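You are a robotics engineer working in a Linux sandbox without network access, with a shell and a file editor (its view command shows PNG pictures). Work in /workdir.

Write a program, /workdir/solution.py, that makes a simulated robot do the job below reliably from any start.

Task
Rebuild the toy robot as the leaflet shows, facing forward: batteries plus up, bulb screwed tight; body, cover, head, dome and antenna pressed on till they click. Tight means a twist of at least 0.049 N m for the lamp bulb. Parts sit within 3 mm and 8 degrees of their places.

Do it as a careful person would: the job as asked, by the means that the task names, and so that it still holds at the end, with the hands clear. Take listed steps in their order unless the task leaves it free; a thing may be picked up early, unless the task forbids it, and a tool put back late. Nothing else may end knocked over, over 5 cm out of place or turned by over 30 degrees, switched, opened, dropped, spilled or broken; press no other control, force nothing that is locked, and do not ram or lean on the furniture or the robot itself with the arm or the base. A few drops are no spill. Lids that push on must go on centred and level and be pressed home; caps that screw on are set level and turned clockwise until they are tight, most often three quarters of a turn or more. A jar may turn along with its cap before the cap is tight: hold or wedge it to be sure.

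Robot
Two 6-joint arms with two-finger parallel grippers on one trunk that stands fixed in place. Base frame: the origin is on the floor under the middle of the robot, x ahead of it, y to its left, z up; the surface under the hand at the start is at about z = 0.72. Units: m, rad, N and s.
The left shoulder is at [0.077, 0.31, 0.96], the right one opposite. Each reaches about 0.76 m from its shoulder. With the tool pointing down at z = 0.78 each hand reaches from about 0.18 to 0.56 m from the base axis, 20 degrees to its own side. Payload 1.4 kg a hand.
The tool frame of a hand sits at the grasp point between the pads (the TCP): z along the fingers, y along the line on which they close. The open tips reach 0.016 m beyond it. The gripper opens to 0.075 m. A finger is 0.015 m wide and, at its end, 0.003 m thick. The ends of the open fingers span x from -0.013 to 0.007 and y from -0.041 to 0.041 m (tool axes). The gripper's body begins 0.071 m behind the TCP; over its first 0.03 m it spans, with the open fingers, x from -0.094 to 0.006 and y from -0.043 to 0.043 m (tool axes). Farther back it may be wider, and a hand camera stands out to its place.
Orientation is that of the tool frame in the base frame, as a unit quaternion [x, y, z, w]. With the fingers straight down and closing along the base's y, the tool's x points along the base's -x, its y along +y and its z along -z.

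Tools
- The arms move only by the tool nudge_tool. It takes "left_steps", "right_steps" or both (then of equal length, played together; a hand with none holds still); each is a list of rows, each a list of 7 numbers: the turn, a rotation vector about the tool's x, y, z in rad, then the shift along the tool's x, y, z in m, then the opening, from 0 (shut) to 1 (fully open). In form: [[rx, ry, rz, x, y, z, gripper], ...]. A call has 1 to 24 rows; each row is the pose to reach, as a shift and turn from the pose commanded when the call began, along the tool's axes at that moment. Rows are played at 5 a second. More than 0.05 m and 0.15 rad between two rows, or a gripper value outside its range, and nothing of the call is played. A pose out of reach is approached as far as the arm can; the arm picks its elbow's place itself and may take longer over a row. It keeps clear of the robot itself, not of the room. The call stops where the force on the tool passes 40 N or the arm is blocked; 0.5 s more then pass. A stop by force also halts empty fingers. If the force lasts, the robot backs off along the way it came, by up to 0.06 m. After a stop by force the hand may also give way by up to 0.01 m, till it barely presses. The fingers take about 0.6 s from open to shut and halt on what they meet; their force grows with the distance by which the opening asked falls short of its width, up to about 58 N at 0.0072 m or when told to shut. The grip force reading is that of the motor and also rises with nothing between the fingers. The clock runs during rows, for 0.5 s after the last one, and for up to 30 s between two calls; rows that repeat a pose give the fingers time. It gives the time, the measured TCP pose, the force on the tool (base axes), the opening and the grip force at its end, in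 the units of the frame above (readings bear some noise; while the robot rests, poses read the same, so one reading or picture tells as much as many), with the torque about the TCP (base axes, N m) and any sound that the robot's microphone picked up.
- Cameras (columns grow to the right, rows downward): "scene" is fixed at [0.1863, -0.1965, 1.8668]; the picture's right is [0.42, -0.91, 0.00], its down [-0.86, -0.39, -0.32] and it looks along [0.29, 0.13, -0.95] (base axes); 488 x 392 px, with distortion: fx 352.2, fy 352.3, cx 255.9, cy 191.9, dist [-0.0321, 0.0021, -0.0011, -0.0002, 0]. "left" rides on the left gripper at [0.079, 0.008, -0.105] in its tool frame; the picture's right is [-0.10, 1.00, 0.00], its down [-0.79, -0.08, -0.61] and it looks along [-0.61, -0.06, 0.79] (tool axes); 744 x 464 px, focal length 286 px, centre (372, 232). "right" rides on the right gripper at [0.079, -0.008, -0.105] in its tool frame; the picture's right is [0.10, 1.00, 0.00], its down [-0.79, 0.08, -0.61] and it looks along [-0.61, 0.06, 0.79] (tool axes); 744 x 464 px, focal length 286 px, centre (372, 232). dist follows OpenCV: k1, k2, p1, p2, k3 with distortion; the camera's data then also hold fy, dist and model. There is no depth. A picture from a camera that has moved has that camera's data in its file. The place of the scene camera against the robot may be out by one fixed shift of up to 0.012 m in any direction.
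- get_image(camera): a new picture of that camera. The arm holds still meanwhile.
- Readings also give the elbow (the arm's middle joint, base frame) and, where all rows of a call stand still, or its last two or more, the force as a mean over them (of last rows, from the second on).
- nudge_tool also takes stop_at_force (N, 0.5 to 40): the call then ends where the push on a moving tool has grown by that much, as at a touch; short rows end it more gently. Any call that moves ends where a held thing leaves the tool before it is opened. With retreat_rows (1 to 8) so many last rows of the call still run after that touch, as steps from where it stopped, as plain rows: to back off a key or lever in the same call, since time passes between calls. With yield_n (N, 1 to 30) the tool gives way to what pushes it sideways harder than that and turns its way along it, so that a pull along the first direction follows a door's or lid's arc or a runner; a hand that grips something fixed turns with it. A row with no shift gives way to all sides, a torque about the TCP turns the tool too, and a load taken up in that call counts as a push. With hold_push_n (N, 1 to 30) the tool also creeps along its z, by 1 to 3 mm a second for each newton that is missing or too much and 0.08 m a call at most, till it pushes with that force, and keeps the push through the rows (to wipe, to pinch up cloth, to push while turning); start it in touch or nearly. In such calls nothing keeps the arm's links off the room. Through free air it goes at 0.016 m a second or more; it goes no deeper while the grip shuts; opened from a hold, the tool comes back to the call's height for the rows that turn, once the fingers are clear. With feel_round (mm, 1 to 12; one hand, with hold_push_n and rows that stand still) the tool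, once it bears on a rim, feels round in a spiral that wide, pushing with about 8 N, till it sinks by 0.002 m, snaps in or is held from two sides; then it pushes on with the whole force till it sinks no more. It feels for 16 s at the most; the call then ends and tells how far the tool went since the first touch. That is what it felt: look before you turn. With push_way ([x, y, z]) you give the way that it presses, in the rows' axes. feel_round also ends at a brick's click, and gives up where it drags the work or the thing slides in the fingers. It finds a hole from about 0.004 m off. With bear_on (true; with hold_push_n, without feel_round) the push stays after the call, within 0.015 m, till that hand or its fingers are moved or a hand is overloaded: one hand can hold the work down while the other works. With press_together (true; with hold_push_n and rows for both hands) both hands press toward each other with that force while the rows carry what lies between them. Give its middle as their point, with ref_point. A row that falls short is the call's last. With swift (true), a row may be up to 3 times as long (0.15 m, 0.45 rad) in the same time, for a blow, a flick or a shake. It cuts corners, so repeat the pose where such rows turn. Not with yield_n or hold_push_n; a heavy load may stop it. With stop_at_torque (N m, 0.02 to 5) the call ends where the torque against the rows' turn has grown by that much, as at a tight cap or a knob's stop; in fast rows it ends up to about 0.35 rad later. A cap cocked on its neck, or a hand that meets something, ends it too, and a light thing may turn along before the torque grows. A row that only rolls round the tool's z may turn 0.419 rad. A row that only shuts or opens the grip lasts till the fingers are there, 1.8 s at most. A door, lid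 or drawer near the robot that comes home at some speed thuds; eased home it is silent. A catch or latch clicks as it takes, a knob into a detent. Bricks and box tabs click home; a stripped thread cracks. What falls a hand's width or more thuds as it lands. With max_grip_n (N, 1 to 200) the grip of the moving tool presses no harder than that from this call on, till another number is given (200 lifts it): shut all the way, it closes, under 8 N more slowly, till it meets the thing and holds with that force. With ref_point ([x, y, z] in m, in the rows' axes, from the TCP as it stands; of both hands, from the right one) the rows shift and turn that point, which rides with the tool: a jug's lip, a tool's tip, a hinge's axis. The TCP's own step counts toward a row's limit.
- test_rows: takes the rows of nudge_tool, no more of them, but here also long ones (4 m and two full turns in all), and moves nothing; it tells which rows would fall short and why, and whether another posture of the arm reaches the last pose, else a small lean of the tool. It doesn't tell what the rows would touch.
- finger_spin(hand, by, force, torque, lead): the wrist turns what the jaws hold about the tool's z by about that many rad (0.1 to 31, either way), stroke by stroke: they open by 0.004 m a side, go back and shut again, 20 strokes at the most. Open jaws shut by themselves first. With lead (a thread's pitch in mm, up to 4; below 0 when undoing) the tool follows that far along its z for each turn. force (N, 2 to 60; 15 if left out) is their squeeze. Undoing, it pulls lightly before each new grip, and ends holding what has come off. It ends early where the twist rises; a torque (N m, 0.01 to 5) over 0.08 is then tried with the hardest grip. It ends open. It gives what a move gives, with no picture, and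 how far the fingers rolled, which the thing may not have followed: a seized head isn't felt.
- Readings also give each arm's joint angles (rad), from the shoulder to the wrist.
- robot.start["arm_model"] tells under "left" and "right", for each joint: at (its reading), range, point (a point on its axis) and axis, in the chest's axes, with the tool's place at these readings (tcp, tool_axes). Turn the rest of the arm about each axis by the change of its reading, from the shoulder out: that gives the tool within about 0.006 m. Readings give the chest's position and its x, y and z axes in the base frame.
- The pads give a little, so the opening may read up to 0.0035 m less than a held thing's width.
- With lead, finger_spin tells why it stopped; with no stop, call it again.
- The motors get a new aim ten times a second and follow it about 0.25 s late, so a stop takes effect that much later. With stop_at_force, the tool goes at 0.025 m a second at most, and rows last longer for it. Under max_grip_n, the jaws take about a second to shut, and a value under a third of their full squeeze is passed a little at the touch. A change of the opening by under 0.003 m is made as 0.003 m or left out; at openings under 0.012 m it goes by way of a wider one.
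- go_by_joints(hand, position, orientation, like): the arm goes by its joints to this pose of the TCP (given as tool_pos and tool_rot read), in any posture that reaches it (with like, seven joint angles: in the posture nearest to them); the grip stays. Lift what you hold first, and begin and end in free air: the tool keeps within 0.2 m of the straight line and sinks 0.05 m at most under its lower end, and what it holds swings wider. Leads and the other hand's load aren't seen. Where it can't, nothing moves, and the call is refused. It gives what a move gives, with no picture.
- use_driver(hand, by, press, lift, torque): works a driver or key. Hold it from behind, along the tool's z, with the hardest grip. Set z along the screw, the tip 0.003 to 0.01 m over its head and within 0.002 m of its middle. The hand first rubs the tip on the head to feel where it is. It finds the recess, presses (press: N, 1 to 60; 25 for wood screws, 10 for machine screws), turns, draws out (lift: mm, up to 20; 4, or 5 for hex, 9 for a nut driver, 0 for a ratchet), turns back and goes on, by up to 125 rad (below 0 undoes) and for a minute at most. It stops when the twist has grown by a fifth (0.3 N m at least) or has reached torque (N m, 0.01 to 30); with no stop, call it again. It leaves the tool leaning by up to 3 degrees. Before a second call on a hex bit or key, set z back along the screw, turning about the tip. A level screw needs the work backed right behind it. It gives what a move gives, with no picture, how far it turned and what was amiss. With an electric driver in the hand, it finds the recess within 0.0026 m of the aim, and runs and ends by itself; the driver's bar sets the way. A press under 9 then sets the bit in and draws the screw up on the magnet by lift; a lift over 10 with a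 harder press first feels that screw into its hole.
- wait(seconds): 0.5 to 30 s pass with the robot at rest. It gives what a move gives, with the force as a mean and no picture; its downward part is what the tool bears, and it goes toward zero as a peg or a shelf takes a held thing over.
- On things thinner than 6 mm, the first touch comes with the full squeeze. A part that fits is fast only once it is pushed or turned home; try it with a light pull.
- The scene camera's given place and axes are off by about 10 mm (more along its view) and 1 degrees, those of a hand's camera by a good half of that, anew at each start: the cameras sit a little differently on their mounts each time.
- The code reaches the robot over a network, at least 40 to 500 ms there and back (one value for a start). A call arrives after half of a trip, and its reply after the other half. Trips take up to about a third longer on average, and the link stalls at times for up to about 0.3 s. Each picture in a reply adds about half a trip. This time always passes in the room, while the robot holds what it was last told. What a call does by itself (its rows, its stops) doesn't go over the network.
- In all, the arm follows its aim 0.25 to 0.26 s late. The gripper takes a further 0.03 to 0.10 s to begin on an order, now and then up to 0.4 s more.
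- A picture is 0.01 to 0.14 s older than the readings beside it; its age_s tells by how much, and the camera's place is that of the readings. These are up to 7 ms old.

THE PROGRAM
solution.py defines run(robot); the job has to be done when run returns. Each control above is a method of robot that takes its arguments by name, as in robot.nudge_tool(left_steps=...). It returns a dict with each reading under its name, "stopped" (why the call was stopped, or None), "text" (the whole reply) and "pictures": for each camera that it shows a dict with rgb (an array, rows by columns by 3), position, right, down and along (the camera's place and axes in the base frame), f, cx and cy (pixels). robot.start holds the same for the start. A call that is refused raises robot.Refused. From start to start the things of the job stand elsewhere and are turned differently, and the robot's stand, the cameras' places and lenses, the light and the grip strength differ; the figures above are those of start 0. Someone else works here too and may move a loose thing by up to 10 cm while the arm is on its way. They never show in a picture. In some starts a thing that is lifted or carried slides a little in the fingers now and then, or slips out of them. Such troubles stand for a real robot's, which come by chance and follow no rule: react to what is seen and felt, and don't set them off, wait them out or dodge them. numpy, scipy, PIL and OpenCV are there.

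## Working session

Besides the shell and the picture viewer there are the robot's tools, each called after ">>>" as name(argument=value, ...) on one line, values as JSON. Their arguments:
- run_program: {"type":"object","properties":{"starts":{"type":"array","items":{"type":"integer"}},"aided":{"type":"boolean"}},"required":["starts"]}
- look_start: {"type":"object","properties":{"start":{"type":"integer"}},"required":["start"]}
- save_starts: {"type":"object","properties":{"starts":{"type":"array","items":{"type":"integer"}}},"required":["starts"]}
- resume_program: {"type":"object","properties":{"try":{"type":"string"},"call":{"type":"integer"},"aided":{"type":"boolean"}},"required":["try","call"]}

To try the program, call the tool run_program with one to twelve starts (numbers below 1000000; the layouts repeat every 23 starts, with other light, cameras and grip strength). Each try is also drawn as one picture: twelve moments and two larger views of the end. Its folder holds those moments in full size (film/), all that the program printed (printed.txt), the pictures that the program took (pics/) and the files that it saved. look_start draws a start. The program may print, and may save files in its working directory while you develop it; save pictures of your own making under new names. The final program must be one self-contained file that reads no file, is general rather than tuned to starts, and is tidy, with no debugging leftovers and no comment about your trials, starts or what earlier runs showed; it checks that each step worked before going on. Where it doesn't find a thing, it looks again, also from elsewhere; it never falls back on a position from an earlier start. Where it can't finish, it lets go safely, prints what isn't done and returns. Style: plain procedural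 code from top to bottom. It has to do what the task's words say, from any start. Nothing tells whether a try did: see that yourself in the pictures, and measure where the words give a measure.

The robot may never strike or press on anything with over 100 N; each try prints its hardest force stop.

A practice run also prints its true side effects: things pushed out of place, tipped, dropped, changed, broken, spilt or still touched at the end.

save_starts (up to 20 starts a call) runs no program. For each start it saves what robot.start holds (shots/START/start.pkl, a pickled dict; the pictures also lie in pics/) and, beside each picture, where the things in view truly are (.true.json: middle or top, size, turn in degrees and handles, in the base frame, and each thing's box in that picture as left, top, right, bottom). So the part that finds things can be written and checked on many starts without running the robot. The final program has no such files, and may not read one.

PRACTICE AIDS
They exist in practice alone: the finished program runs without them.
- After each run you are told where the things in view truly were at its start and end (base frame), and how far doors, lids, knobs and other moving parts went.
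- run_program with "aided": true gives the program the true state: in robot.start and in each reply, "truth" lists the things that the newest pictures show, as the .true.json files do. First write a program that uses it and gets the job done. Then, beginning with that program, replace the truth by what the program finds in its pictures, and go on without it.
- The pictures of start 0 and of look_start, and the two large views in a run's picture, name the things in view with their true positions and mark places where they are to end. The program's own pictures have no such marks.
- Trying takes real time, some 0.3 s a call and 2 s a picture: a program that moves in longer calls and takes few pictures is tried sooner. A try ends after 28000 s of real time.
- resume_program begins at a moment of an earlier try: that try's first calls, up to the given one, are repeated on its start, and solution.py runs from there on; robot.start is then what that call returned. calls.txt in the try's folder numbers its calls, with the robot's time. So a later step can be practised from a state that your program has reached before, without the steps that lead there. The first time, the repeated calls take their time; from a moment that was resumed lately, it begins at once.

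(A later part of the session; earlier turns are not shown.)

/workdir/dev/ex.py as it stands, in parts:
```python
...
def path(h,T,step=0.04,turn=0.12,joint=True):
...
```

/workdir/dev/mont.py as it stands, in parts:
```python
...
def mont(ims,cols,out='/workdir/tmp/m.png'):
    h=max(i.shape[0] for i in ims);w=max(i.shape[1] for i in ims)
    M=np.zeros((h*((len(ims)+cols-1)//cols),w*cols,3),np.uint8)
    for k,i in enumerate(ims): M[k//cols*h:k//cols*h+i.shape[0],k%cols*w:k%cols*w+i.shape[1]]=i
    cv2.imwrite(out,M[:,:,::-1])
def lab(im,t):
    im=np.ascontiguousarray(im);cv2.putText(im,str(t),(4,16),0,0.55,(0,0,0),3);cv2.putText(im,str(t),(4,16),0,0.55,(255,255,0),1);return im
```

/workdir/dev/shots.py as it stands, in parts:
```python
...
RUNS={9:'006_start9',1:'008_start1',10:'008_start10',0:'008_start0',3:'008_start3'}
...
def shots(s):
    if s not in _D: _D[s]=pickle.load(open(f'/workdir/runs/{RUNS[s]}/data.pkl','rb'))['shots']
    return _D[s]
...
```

```bash
cd /workdir && cat dev/meas.py dev/shots.py dev/mont.py tmp/cal.py solution.py; head -c 5000 tmp/all.txt; ls start0/pics shots/0 shots/0/pics
```

```text
import sys; sys.path.insert(0,'/workdir/dev')
from shots import *
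from see import *
cv2.setNumThreads(1)
import pm, time, json, os
np.set_printoptions(precision=2,suppress=True,linewidth=170)
if os.path.exists('/workdir/dev/params.json'):
    for n,p in json.load(open('/workdir/dev/params.json')).items(): pm.P[n].update({k:v for k,v in p.items() if k in pm.P[n]})
_V={}
def view_of(s,i):
    if (s,i) not in _V:
        if len(_V)>30: _V.clear()
        d=shots(s)[i]
        gs=[g for g in (wood_balance(e['pic']['rgb']) for e in shots(s)[max(0,i-2):i+3] if e['cam']==d['cam']) if g is not None]
        _V[s,i]=make_view(d['pic'],np.median(gs,0))
    return _V[s,i]
def guesses(n,m,t):
    y,k=np.radians(t['yaw']),np.radians(t['tilt'])
    if t['tilt']<5: Rs=[rz(y)]
    elif n=='body': Rs=[rz(y)@rx(np.pi/2)]
    elif n=='head' and t['tilt']<50: Rs=[rot(k*np.array([np.cos(a),np.sin(a),0]))@rz(y) for a in np.arange(8)*np.pi/4]
    elif n in('leg','head'): Rs=[rz(y+a)@rx(k)@rz(b) for a in np.arange(4)*np.pi/2 for b in np.arange(4 if n=='head' else 2)*np.pi/2]
    else: Rs=[rz(a)@rx(k) for a in np.arange(18)*np.pi/9]
    return [pose(R,t['centre']-R@m['middle']) for R in Rs]
def draw(view,items,size=380,rad=None,txt=''):
    m,T=items[0]
    c=apply(T,m['middle']);u=project(view,c);r=(rad or m['radius']*1.05)*view['f']/c[2]
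    im=crop(view['rgb'],u,r,size);k=size/(2*r)
    for m,T in items:
        P,nn,w=outline(view,m,T,[(a,b,0.0) for a,b in items if b is not T])
        for p in project(view,apply(T,P)):
            cv2.circle(im,tuple(np.round((size/2-k*(p-u))*8).astype(int).tolist()),8,(0,255,255),-1,cv2.LINE_AA,3)
    return lab(im,txt)
def collect(n,zmax=0.21):
    m=build(pm.items(n,pm.P[n]));out=[]
    for s in RUNS:
        for i,d in enumerate(shots(s)):
            for t in d['truth'] or []:
                if pm.TRUE.get(t['name'])!=n: continue
                u,z=proj(d['pic'],t['centre'])
                if not(0<z<zmax and 60<u[0]<680 and 35<u[1]<200): continue
                v=view_of(s,i)
                c=sorted((r for G in guesses(n,m,t) for r in slide(v,m,inv(v['read'])@G,40,peaks=2)),key=lambda r:-r[0])[:3]
                if not c: continue
                f=max((fit(v,m,T,turn=5,shift=8) for _,T in c),key=lambda f:f[1]+0.5*f[2])
                out.append(dict(s=s,i=i,t=t,T=f[0],e=f[1],c=f[2],w=f[3]))
    return m,out
def resid(v,m,T):
    P,nn,w=outline(v,m,T);uv=project(v,apply(T,P))
    o,st=scan(v,uv,nn,5)
    return (np.minimum(1,2.2*st)*np.exp(-0.5*(o/1.0)**2)).max(1)@w/w.sum()
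def tune(n,F,keys=None,steps=(1.5,0.7,0.3)):
    p=pm.P[n]
    def val(q):
        m=build(pm.items(n,q),grain=8); return np.mean([resid(view_of(f['s'],f['i']),m,fit(view_of(f['s'],f['i']),m,f['T'],spreads=(1.3,))[0]) for f in F])
    for st in steps:
        best=val(p)
        for k in keys or list(p):
            for sg in (1,-1):
                ok=False
                for _ in range(4):
                    q=dict(p);q[k]=round(p[k]+sg*st,2)
                    try: x=val(q)
                    except Exception: break
                    if x>best+3e-4: best=x;p[k]=q[k];ok=True
                    else: break
                if ok: break
        m=build(pm.items(n,p))
        for f in F: f['T'],f['e'],f['c'],f['w']=fit(view_of(f['s'],f['i']),m,f['T'],spreads=(2,1.2,0.8))
    print(n,round(best,3),p)
    fn='/workdir/dev/params.json';J=json.load(open(fn)) if os.path.exists(fn) else {};J[n]=p;json.dump(J,open(fn,'w'))
    return m
def show(m,F,k=5): return [draw(view_of(f['s'],f['i']),[(m,f['T'])],txt='%d.%d e%.2f c%.2f'%(f['s'],f['i'],f['e'],f['c'])) for f in F[:k]]
import sys; sys.path.insert(0,'/workdir/dev')
from mont import *
from kin import *
RUNS={9:'006_start9',1:'008_start1',10:'008_start10',0:'008_start0',3:'008_start3'}
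_D={}
def shots(s):
    if s not in _D: _D[s]=pickle.load(open(f'/workdir/runs/{RUNS[s]}/data.pkl','rb'))['shots']
    return _D[s]
def proj(p,P):
    d=np.array(P)-p['position'];z=d@p['along']
    return np.array([p['cx']+p['f']*(d@p['right'])/z,p['cy']+p['f']*(d@p['down'])/z]),z
def crop(im,u,r,size):
    k=size/(2*r);M=np.array([[-k,0,size/2+k*u[0]],[0,-k,size/2+k*u[1]]])
    return cv2.warpAffine(im,M,(size,size),flags=cv2.INTER_CUBIC)
def crops(name,rad,size=320,zmax=0.2):
    out=[]
    for s in RUNS:
        for i,d in enumerate(shots(s)):
            for t in d['truth'] or []:
                if t['name']==name:
                    u,z=proj(d['pic'],t['centre'])
                    if 0<z<zmax and 200<u[0]<540 and 50<u[1]<205: out.append(lab(crop(d['pic']['rgb'],u,rad*286/z,size),f'{s}.{i} y{t["yaw"]:.0f} t{t["tilt"]}'))
    return out
import sys,pickle,cv2,numpy as np
def mont(ims,cols,out='/workdir/tmp/m.png'):
    h=max(i.shape[0] for i in ims);w=max(i.shape[1] for i in ims)
    M=np.zeros((h*((len(ims)+cols-1)//cols),w*cols,3),np.uint8)
    for k,i in enumerate(ims): M[k//cols*h:k//cols*h+i.shape[0],k%cols*w:k%cols*w+i.shape[1]]=i
    cv2.imwrite(out,M[:,:,::-1])
def lab(im,t):
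    im=np.ascontiguousarray(im);cv2.putText(im,str(t),(4,16),0,0.55,(0,0,0),3);cv2.putText(im,str(t),(4,16),0,0.55,(255,255,0),1);return im
import sys; sys.path.insert(0,'/workdir/dev')
from meas import *
M={n:build(pm.items(n,pm.P[n]),step=3 if n in('tray','rack') else 2) for n in pm.P}
out=[];ims=[]
for s in RUNS:
    for i,d in enumerate(shots(s)):
        if d['tag'] in('leaflet','other') or not d['truth']: continue
        v=view_of(s,i);obs=[]
        for t in d['truth']:
            n=pm.TRUE.get(t['name']) or ({0.016:'tray',0.085:'rack'}[t['size'][2]] if 'foam' in t['name'] else None)
            if n in('base','cover','tray','rack','head','leg','body') and (t['tilt']==0 or (n=='body' and t['tilt']==90)): obs.append((n,guesses(n,M[n],t)[0]))
        cands=[]
        for n,T in obs:
            for sc,U in slide(v,M[n],inv(v['read'])@T,50):
                w=outline(v,M[n],U)[2].sum()
                if w>50 and n not in('tray','rack'): cands.append((sc*w**0.25,n,T,U))
        if not cands: continue
        best=None
        for _,n,T,U in sorted(cands,key=lambda c:-c[0])[:2]:
            U=fit(v,M[n],U)[0]
            poses={'cam':T@inv(U),**{k:T for k,(n,T) in enumerate(obs)}}
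            poses,f,C=adjust(poses,[(v,M[n],[('cam',True),(k,False)],[]) for k,(n,T) in enumerate(obs)],[([(k,False)],T,firmness([.1,.1,.4],[.4,.4,.1])) for k,(n,T) in enumerate(obs)],(4,3,2,1,0.7))
            sc=sum(a*b for a,b in f)
            if best is None or sc>best[0]: best=sc,poses,f,C
        sc,poses,f,C=best
        out.append(dict(s=s,i=i,h=d['cam'],true=poses['cam'],read=v['read'],r=d['r'],sc=sc,frac=sc/sum(b for a,b in f),sd=np.sqrt(np.diag(C['cam']))))
        if (s,i) in((9,14),(1,8),(10,7),(0,25),(3,6),(10,30)):
            im=v['rgb'].copy()
            its=[(M[n],inv(poses['cam'])@poses[k]) for k,(n,T) in enumerate(obs)]
            for m,T in its:
                for p in project(v,apply(T,outline(v,m,T,[(a,b,0.0) for a,b in its if b is not T])[0])): cv2.circle(im,tuple(np.round(p*8).astype(int).tolist()),4,(0,255,255),-1,cv2.LINE_AA,3)
            ims.append(cv2.resize(im[:300][::-1,::-1],None,fx=1.3,fy=1.3))
pickle.dump(out,open('tmp/cal.pkl','wb'));mont(ims,2)
for o in out:
    if o['s'] in(9,10) and o['frac']>0.4:
        D=inv(o['read'])@o['true'];R=o['read'][:3,:3]
        Tt=pose(Rot.from_quat(o['r'][o['h']+'_tool_rot']).as_matrix(),o['r'][o['h']+'_tool_pos'])
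        tcp=apply(o['true']@inv(o['read']),Tt[:3,3])-Tt[:3,3]
        print(o['s'],o['i'],o['h'][0],'%.2f'%o['frac'],'rot',np.degrees(R@rotvec(D)).round(1),'cam',(1e3*R@D[:3,3]).round(),'tcp',(tcp*1e3).round(),joints_of(o['h'],o['r']).round(1))
import sys; sys.path.insert(0,'/workdir/dev')
from ex import *
def safe(h,T):
    U=S['cmd'][h].copy();U[2,3]=max(U[2,3],0.88)
    if ik(h,U)[1]>0: move(h,U)
    U=T.copy();U[2,3]=max(U[2,3],0.88)
    if ik(h,U)[1]>0: move(h,U)
    move(h,T)
def view(h,point,R,dist=0.13,up=0.2,tag='',zmin=0.80):
    d=CAM[h][:3,:3]@unit([0,-up,1])
    while True:
        p=np.array(point)-R@(CAM[h][:3,3]+d*dist)
        if p[2]>zmin and (p+R@[0.1,0,-0.09])[2]>zmin+0.02 and (p+R@[-0.095,0,-0.07])[2]>zmin+0.02 : break
        dist+=0.005
        if dist>0.3: return
    T=pose(R,p)
    if ik(h,T)[1]<0.03: return
    safe(h,T); shot(h,tag); return True
def run(robot):
    begin(robot)
    tr={}
    for t in robot.start['truth']: tr.setdefault(t['name'],t)
    home={h:pose(lean(0,0),[0.3,0.42*SIDE[h],0.93]) for h in SIDE}
    for h in SIDE: move(h,home[h])
    rng=np.random.default_rng(int(robot.start['left_tool_pos'][0]*1e4))
    for h,names in (('right',['track base','shoulder cover','robot arm','robot head','lamp bulb','lamp dome','antenna']),('left',['robot body','robot leg','battery','dial panel','track base'])):
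        for n in names:
            if n not in tr: continue
            p=np.array(tr[n]['centre']);k=0
            az0=np.degrees(np.arctan2(p[1]-0.3*SIDE[h],p[0]-0.06))
            for i in range(40):
                az=az0+rng.uniform(-100,100)
                zm=0.835 if p[0]>0.43 else 0.775
                if n in ('lamp bulb','antenna','robot head') and p[1]<tr['shoulder cover']['centre'][1]-0.1: zm=0.79
                if view(h,p,lean(az,rng.uniform(0,35),az+rng.uniform(-40,40)),tag=n,zmin=zm): k+=1
                if k==(4 if n=='track base' else 3): break
        safe(h,home[h])
    # the grippers
    for h,o in (('right','left'),('left','right')):
        s=SIDE[h]
        move(o,pose(lean(0,20,0),[0.36,-0.3*s,0.95]))
        for g in (1,0.5,0.25,0):
            grip(o,g); shot(o,'fingers')
        if h=='left': break
        for roll,g in ((0,1),(-90,1),(-45,0),(60,1)):
            move(h,pose(lean(0,0,roll),[0.36,0.1*s,0.83])); grip(h,g)
            move(o,pose(lean(90*s,50,90*s),[0.36,-0.06*s,0.90])); shot(o,'other')
            move(o,pose(lean(90*s,50,90*s),[0.36,-0.16*s,0.93]))
        move(h,home[h]); move(o,home[o])
    save()
-- 0
    track base [0.627, -0.037, 0.767] -81.0 0 [0.12, 0.116, 0.094] 
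    robot leg [0.532, 0.169, 0.761] -13.0 0 [0.026, 0.03, 0.05] 
    robot leg [0.51, 0.219, 0.761] 64.0 0 [0.026, 0.03, 0.05] 
    battery [0.491, 0.327, 0.744] -100.0 0 [0.014, 0.014, 0.049] 
    battery [0.572, 0.328, 0.744] -39.0 0 [0.014, 0.014, 0.049] 
    dial panel [0.49, 0.138, 0.754] -90.0 0 [0.05, 0.004, 0.061] 
    robot arm [0.62, -0.165, 0.779] -90.0 2 [0.04, 0.026, 0.076] 
    robot arm [0.62, -0.27, 0.779] -90.0 2 [0.04, 0.026, 0.076] 
    robot body [0.671, 0.119, 0.758] 119.0 103 [0.078, 0.053, 0.075] 
    shoulder cover [0.552, -0.2, 0.751] -90.0 0 [0.126, 0.053, 0.03] 
    robot head [0.55, -0.3, 0.757] 0.0 0 [0.056, 0.044, 0.043] 
    lamp bulb [0.486, -0.34, 0.727] -1.0 90 [0.015, 0.015, 0.029] 
    lamp dome [0.487, -0.18, 0.755] -90.0 0 [0.04, 0.04, 0.039] 
    antenna [0.502, -0.397, 0.726] -25.0 90 [0.012, 0.012, 0.048] 
    red price sign [0.29, -0.75, 0.737] -90.0 0 [0.054, 0.026, 0.034] 
    green size sign [0.37, -0.75, 0.737] -90.0 0 [0.054, 0.026, 0.034] 
-- 1
    track base [0.556, -0.174, 0.767] -77.0 0 [0.12, 0.116, 0.094] 
    robot leg [0.662, 0.185, 0.733] 2.0 90 [0.026, 0.03, 0.05] 
    robot leg [0.536, 0.103, 0.761] 175.0 0 [0.026, 0.03, 0.05] 
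    battery [0.49, 0.11, 0.748] -90.0 0 [0.014, 0.014, 0.049] 
    battery [0.513, 0.17, 0.744] 71.0 0 [0.014, 0.014, 0.049] 
    dial panel [0.49, -0.012, 0.754] -90.0 0 [0.05, 0.004, 0.061] 
    robot arm [0.62, -0.315, 0.779] -90.0 2 [0.04, 0.026, 0.076] 
    robot arm [0.62, -0.42, 0.779] -90.0 2 [0.04, 0.026, 0.076] 
    robot body [0.586, -0.025, 0.762] -103.0 90 [0.078, 0.053, 0.075] 
    shoulder cover [0.552, -0.35, 0.751] -90.0 0 [0.126, 0.053, 0.03] 
    robot head [0.691, -0.497, 0.742] -92.0 90 [0.056, 0.044, 0.043] 
    lamp bulb [0.514, -0.55, 0.727] 37.0 90 [0.015, 0.015, 0.029] 
    lamp dome [0.368, -0.298, 0.739] 109.0 137 [0.04, 0.04, 0.039] 
    antenna [0.454, -0.474, 0.726] -180.0 90 [0.012, 0.012, 0.048] 
    foam block [0.555, -0.38, 0.762] -90.0 0 [0.2, 0.19, 0.085] 
-- 2
    track base [0.535, -0.078, 0.767] 58.0 0  
    robot leg [0.552, 0.124, 0.761] -117.0 0  
    robot leg [0.547, 0.262, 0.745] -66.0 0  
    battery [0.49, 0.21, 0.748] -90.0 0  
    battery [0.49, 0.16, 0.748] -90.0 0  
    dial panel [0.49, 0.088, 0.754] -90.0 0  
    robot arm [0.62, -0.215, 0.779] -90.0 2  
    robot arm [0.62, -0.32, 0.779] -90.0 2  
    robot body [0.605, 0.045, 0.762] 175.0 90  
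    shoulder cover [0.552, -0.25, 0.751] -90.0 0  
    robot head [0.557, -0.398, 0.752] 96.0 33  
    lamp bulb [0.487, -0.44, 0.727] -143.0 90  
    lamp dome [0.481, -0.2, 0.755] -80.0 0  
    antenna [0.466, -0.399, 0.726] 19.0 90  
    foam block [0.555, -0.28, 0.762] -90.0 0  
-- 3
    track base [0.625, -0.073, 0.767] 99.0 0  
    robot leg [0.598, 0.309, 0.745] 58.0 0  
    robot leg [0.49, 0.214, 0.761] 83.0 0  
    battery [0.527, 0.232, 0.744] -172.0 0  
    battery [0.487, 0.142, 0.748] -91.0 0  
    dial panel [0.486, 0.07, 0.754] -91.0 0  
    robot arm [0.62, -0.215, 0.779] -90.0 2  
    robot arm [0.62, -0.32, 0.779] -90.0 2  
    robot body [0.625, 0.062, 0.762] 173.0 90  
    shoulder cover [0.552, -0.25, 0.751] -90.0 0  
    robot head [0.578, -0.417, 0.741] -132.0 0  
    lamp bulb [0.466, -0.406, 0.727] 38.0 90  
    lamp dome [0.38, -0.178, 0.739] -8.0 137  
    antenna [0.46, -0.443, 0.726] -139.0 90  
    foam block [0.555, -0.28, 0.762] -90.0 0  
-- 4
    track base [0.639, -0.194, 0.767] 95.0 0  
    robot leg [0.648, 0.198, 0.745] -58.0 0  
    robot leg [0.486, 0.096, 0.761] -121.0 0  
    battery [0.543, 0.172, 0.744] 136.0 0  
    battery [0.493, 0.149, 0.744] 45.0 0  
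    dial panel [0.472, -0.019, 0.754] -94.0 0  
    robot arm [0.62, -0.315, 0.779] -90.0 2  
    robot arm [0.62, -0.42, 0.779] -90.0 2  
    robot body [0.624, -0.022, 0.762] 70.0 90  
    shoulder cover [0.552, -0.35, 0.751] -90.0 0  
    robot head [0.537, -0.532, 0.741] -92.0 0  
    lamp bulb [0.484, -0.528, 0.727] 120.0 90  
    lamp dome [0.487, -0.33, 0.755] -90.0 0  
    antenna [0.447, -0.405, 0.726] 77.0 90  
    foam block [0.555, -0.38, 0.762] -90.0 0  
-- 5
    track base [0.591, -0.085, 0.767] -83.0 0  
    robot leg [0.477, 0.3, 0.745] 31.0 0  
    robot leg [0.571, 0.273, 0.745] 18.0 0  
    battery [0.491, 0.246, 0.744] 167.0 0  
    battery [0.492, 0.156, 0.748] -90.0 0  
    dial panel [0.492, 0.084, 0.754] -90.0 0  
    robot arm [0.62, -0.215, 0.779] -90.0 2  
    robot arm [0.62, -0.32, 0.779] -90.0 2  
    robot body [0.607, 0.066, 0.762] 149.0 90  
    shoulder cover [0.553, -0.25, 0.751] -90.0 0  
    robot head [0.576, -0.409, 0.749] -15.0 25  
    lamp bulb [0.45, -0.362, 0.727] -179.0 90  
    lamp dome [0.484, -0.198, 0.755] 3.0 0  
    antenna [0.487, -0.41, 0.726] 102.0 90  
    red price sign [0.29, -0.8, 0.737] -90.0 0  
    green size sign [0.37, -0.8, 0.737] -90.0 0  
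-- 6
    track base [0.596, -0.171, 0.767] -56.0 0  
    robot shots/0:
pics
start.pkl

shots/0/pics:
000_left.json
000_left.png
000_left.true.json
000_right.json
000_right.png
000_right.true.json
000_scene.json
000_scene.png
000_scene.true.json

start0/pics:
000_left.json
000_left.png
000_right.json
000_right.png
000_scene.json
000_scene.png
```

View /workdir/start0/pics/000_scene.png

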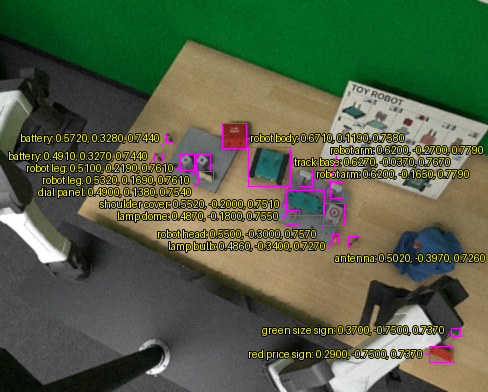

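```bash
cd /workdir && export OMP_NUM_THREADS=1 OPENBLAS_NUM_THREADS=1 && cat > tmp/t.py <<'E'
import sys; sys.path.insert(0,'/workdir/dev')
from shots import *
for s in RUNS:
    print(s,[(i,d['cam'][0],d['tag'].split()[-1] if d['tag'] else '') for i,d in enumerate(shots(s))])
L=[d for d in shots(9) if d['tag']=='leaflet']
ims=[cv2.resize(d['pic']['rgb'][::-1,::-1],None,fx=1.3,fy=1.3,interpolation=cv2.INTER_CUBIC) for d in L]
mont(ims[:4],2)
E
python tmp/t.py
```

```text
9 [(0, 'r', 'leaflet'), (1, 'r', 'leaflet'), (2, 'r', 'leaflet'), (3, 'r', 'leaflet'), (4, 'r', 'leaflet'), (5, 'r', 'leaflet'), (6, 'r', 'head'), (7, 'r', 'head'), (8, 'r', 'head'), (9, 'r', 'ant'), (10, 'r', 'bulb'), (11, 'r', 'bulb'), (12, 'r', 'bulb'), (13, 'r', 'arm'), (14, 'r', 'arm'), (15, 'r', 'arm'), (16, 'r', 'cover'), (17, 'r', 'cover'), (18, 'r', 'cover'), (19, 'r', 'dome'), (20, 'r', 'dome'), (21, 'r', 'dome'), (22, 'r', 'base'), (23, 'r', 'base'), (24, 'r', 'base'), (25, 'l', 'leg'), (26, 'l', 'leg'), (27, 'l', 'leg'), (28, 'l', 'leg2'), (29, 'l', 'leg2'), (30, 'l', 'leg2'), (31, 'l', 'batt'), (32, 'l', 'batt'), (33, 'l', 'batt'), (34, 'l', 'body'), (35, 'l', 'body'), (36, 'l', 'body'), (37, 'l', 'panel'), (38, 'l', 'panel'), (39, 'l', 'panel')]
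1 [(0, 'r', 'base'), (1, 'r', 'base'), (2, 'r', 'base'), (3, 'r', 'base'), (4, 'r', 'cover'), (5, 'r', 'cover'), (6, 'r', 'cover'), (7, 'r', 'arm'), (8, 'r', 'arm'), (9, 'r', 'arm'), (10, 'r', 'bulb'), (11, 'r', 'bulb'), (12, 'r', 'bulb'), (13, 'r', 'dome'), (14, 'r', 'dome'), (15, 'r', 'dome'), (16, 'r', 'antenna'), (17, 'r', 'antenna'), (18, 'r', 'antenna'), (19, 'l', 'body'), (20, 'l', 'body'), (21, 'l', 'body'), (22, 'l', 'leg'), (23, 'l', 'leg'), (24, 'l', 'leg'), (25, 'l', 'battery'), (26, 'l', 'battery'), (27, 'l', 'battery'), (28, 'l', 'panel'), (29, 'l', 'panel'), (30, 'l', 'panel'), (31, 'l', 'fingers'), (32, 'l', 'fingers'), (33, 'l', 'fingers'), (34, 'l', 'fingers'), (35, 'l', 'other'), (36, 'l', 'other'), (37, 'l', 'other'), (38, 'l', 'other'), (39, 'r', 'fingers'), (40, 'r', 'fingers'), (41, 'r', 'fingers'), (42, 'r', 'fingers')]
10 [(0, 'r', 'base'), (1, 'r', 'base'), (2, 'r', 'base'), (3, 'r', 'base'), (4, 'r', 'cover'), (5, 'r', 'cover'), (6, 'r', 'cover'), (7, 'r', 'arm'), (8, 'r', 'arm'), (9, 'r', 'arm'), (10, 'r', 'head'), (11, 'r', 'head'), (12, 'r', 'head'), (13, 'r', 'bulb'), (14, 'r', 'bulb'), (15, 'r', 'bulb'), (16, 'r', 'dome'), (17, 'r', 'dome'), (18, 'r', 'dome'), (19, 'r', 'antenna'), (20, 'r', 'antenna'), (21, 'r', 'antenna'), (22, 'l', 'body'), (23, 'l', 'body'), (24, 'l', 'body'), (25, 'l', 'leg'), (26, 'l', 'leg'), (27, 'l', 'leg'), (28, 'l', 'battery'), (29, 'l', 'battery'), (30, 'l', 'battery'), (31, 'l', 'panel'), (32, 'l', 'panel'), (33, 'l', 'panel'), (34, 'l', 'base'), (35, 'l', 'base'), (36, 'l', 'base'), (37, 'l', 'base'), (38, 'l', 'fingers'), (39, 'l', 'fingers'), (40, 'l', 'fingers'), (41, 'l', 'fingers'), (42, 'l', 'other'), (43, 'l', 'other'), (44, 'l', 'other'), (45, 'l', 'other'), (46, 'r', 'fingers'), (47, 'r', 'fingers'),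 (48, 'r', 'fingers'), (49, 'r', 'fingers')]
0 [(0, 'r', 'base'), (1, 'r', 'base'), (2, 'r', 'base'), (3, 'r', 'cover'), (4, 'r', 'cover'), (5, 'r', 'cover'), (6, 'r', 'arm'), (7, 'r', 'arm'), (8, 'r', 'arm'), (9, 'r', 'head'), (10, 'r', 'head'), (11, 'r', 'head'), (12, 'r', 'bulb'), (13, 'r', 'bulb'), (14, 'r', 'bulb'), (15, 'r', 'dome'), (16, 'r', 'dome'), (17, 'r', 'dome'), (18, 'r', 'antenna'), (19, 'r', 'antenna'), (20, 'r', 'antenna'), (21, 'l', 'body'), (22, 'l', 'body'), (23, 'l', 'body'), (24, 'l', 'leg'), (25, 'l', 'leg'), (26, 'l', 'leg'), (27, 'l', 'battery'), (28, 'l', 'battery'), (29, 'l', 'battery'), (30, 'l', 'panel'), (31, 'l', 'panel'), (32, 'l', 'panel'), (33, 'l', 'base'), (34, 'l', 'base'), (35, 'l', 'fingers'), (36, 'l', 'fingers'), (37, 'l', 'fingers'), (38, 'l', 'fingers'), (39, 'l', 'other'), (40, 'l', 'other'), (41, 'l', 'other'), (42, 'l', 'other'), (43, 'r', 'fingers'), (44, 'r', 'fingers'), (45, 'r', 'fingers'), (46, 'r', 'fingers')]
3 [(0, 'r', 'base'), (1, 'r', 'base'), (2, 'r', 'base'), (3, 'r', 'base'), (4, 'r', 'cover'), (5, 'r', 'cover'), (6, 'r', 'cover'), (7, 'r', 'arm'), (8, 'r', 'arm'), (9, 'r', 'arm'), (10, 'r', 'head'), (11, 'r', 'head'), (12, 'r', 'head'), (13, 'r', 'bulb'), (14, 'r', 'bulb'), (15, 'r', 'bulb'), (16, 'r', 'dome'), (17, 'r', 'dome'), (18, 'r', 'dome'), (19, 'r', 'antenna'), (20, 'r', 'antenna'), (21, 'r', 'antenna'), (22, 'l', 'body'), (23, 'l', 'body'), (24, 'l', 'body'), (25, 'l', 'leg'), (26, 'l', 'leg'), (27, 'l', 'leg'), (28, 'l', 'battery'), (29, 'l', 'battery'), (30, 'l', 'battery'), (31, 'l', 'panel'), (32, 'l', 'panel'), (33, 'l', 'panel'), (34, 'l', 'fingers'), (35, 'l', 'fingers'), (36, 'l', 'fingers'), (37, 'l', 'fingers'), (38, 'l', 'other'), (39, 'l', 'other'), (40, 'l', 'other'), (41, 'l', 'other'),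 (42, 'r', 'fingers'), (43, 'r', 'fingers'), (44, 'r', 'fingers'), (45, 'r', 'fingers')]
```

View /workdir/tmp/m.png

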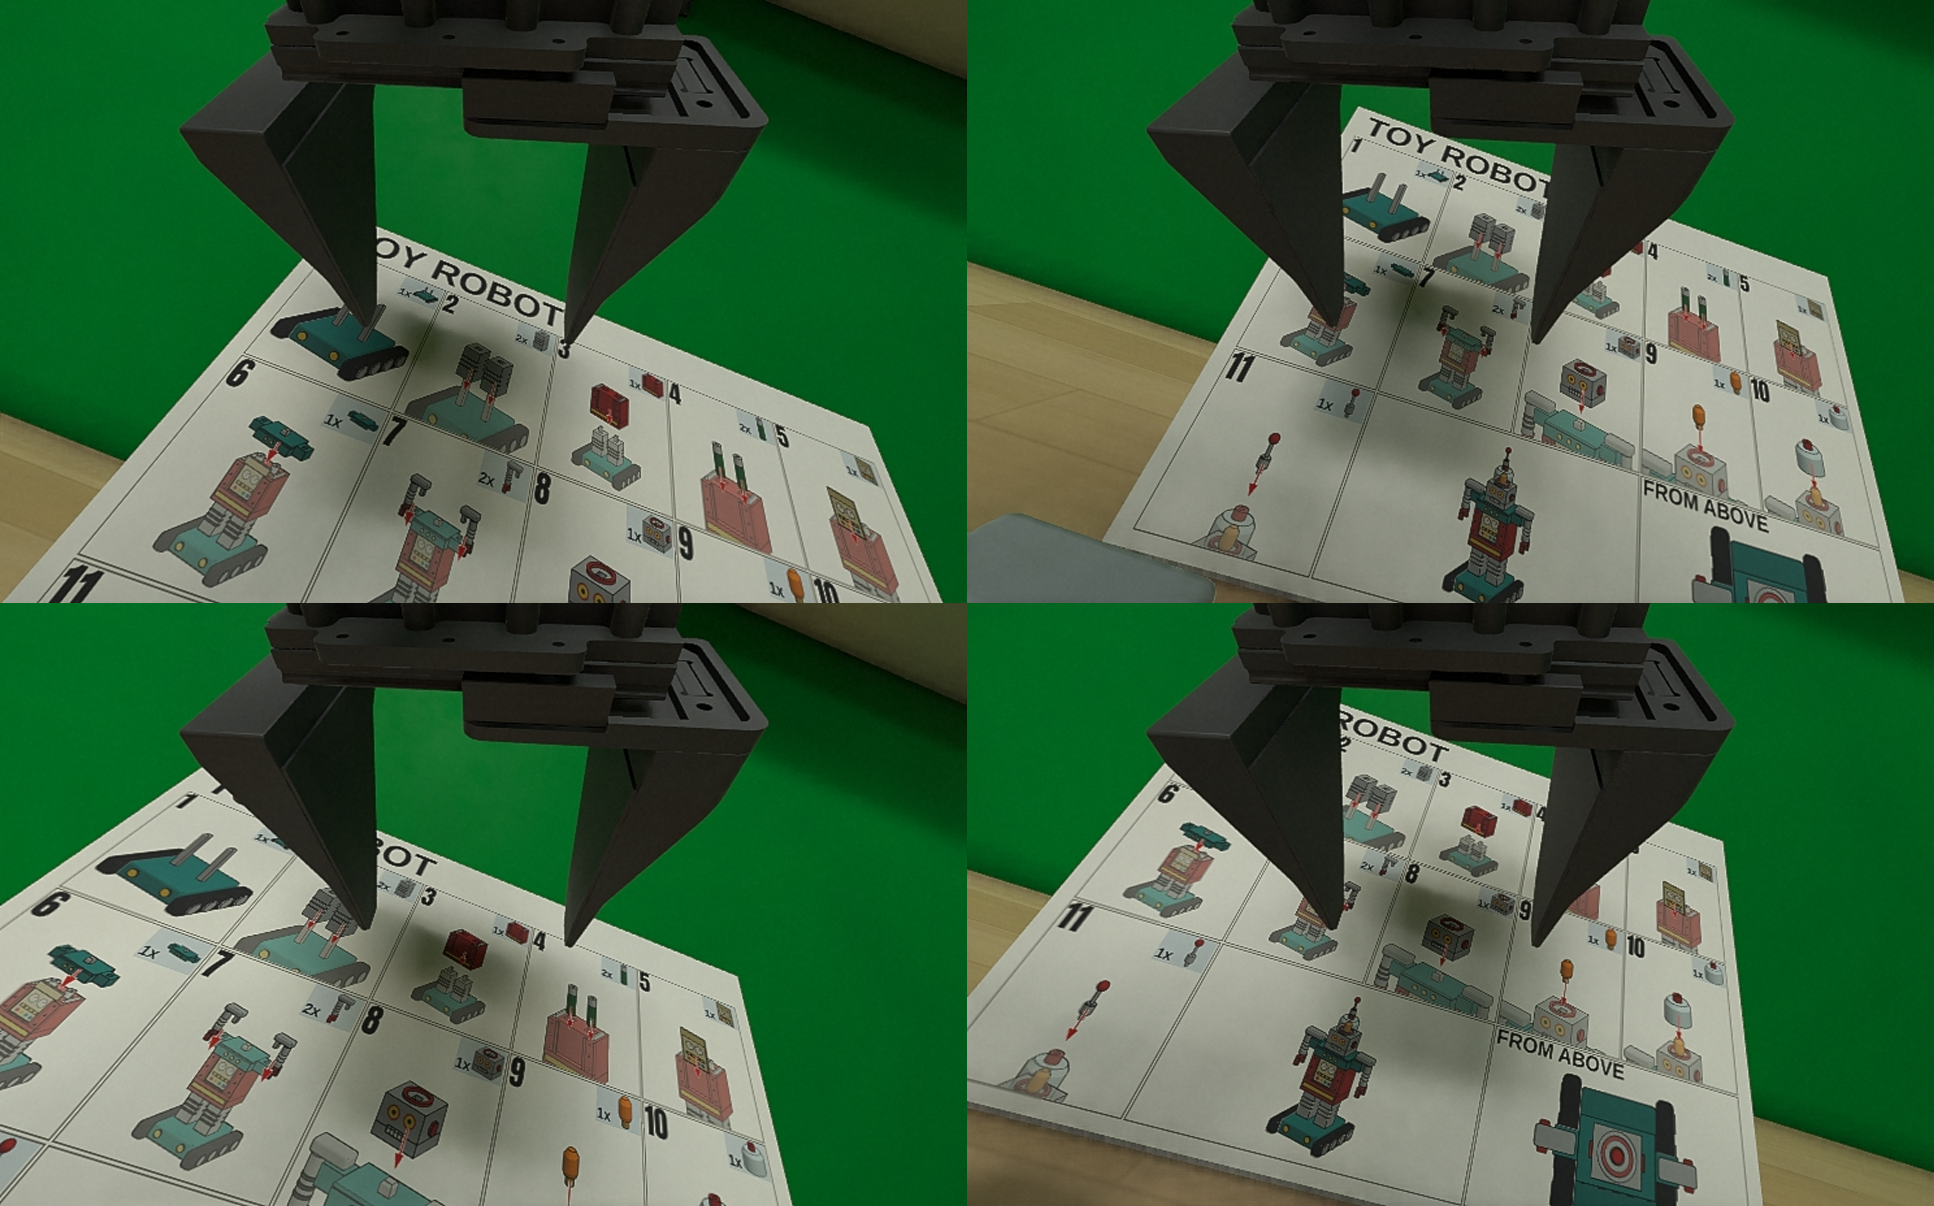

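```bash
cd /workdir && export OMP_NUM_THREADS=1 OPENBLAS_NUM_THREADS=1 && cat > tmp/t.py <<'E'
import sys; sys.path.insert(0,'/workdir/dev')
from shots import *
S=shots(10)
g=lambda im:(255*(im/255.)**0.6).astype(np.uint8)
ims=[lab(cv2.resize(g(S[i]['pic']['rgb'])[::-1,::-1],None,fx=1.3,fy=1.3,interpolation=cv2.INTER_CUBIC),i) for i in (38,41,42,43,44,45)]
mont(ims,2)
print(open('/workdir/shots/0/pics/000_left.json').read())
import pickle
st=pickle.load(open('/workdir/shots/0/start.pkl','rb'));print(st['arm_model']['left'])
E
python tmp/t.py
```

```text
{"position": [0.2647, 0.5059, 1.0526], "right": [0.087, 0.9962, 0.0046], "down": [0.7847, -0.0713, 0.6159], "along": [0.6138, -0.05, -0.7879], "f": 286.3, "cx": 372.0, "cy": 232.0, "age_s": 0.045}
{'at': [-0.54472, 0.43075, 0.0, 1.42611, 1.27758, 1.57324, -0.53302], 'range': [[-2.58309, 3.01942], [-1.53589, 2.05949], [0.0, 0.0], [0.03491, 3.05433], [-1.53589, 1.53589], [0.03491, 3.10669], [-2.05949, 2.05949]], 'point': [[0.06, 0.3, -0.0409], [0.0771, 0.3103, 0.0], [0.0771, 0.3103, 0.0], [0.1714, 0.3675, 0.2399], [0.3869, 0.498, 0.2283], [0.4211, 0.5188, 0.1546], [0.3875, 0.4985, 0.119]], 'axis': [[0.0, 0.0, -1.0], [-0.5182, 0.8553, 0.0], [0.0, 0.0, 0.0], [-0.5182, 0.8553, 0.0], [-0.5182, 0.8553, 0.0], [0.8552, 0.5182, 0.0072], [-0.0049, -0.0058, 1.0]], 'slides': [False, False, False, False, False, False, False], 'tcp': [0.3441, 0.4988, -0.0122], 'tool_axes': [[-0.9999, -0.0117, -0.005], [-0.0117, 0.9999, 0.0057], [0.0049, 0.0058, -1.0]]}
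```

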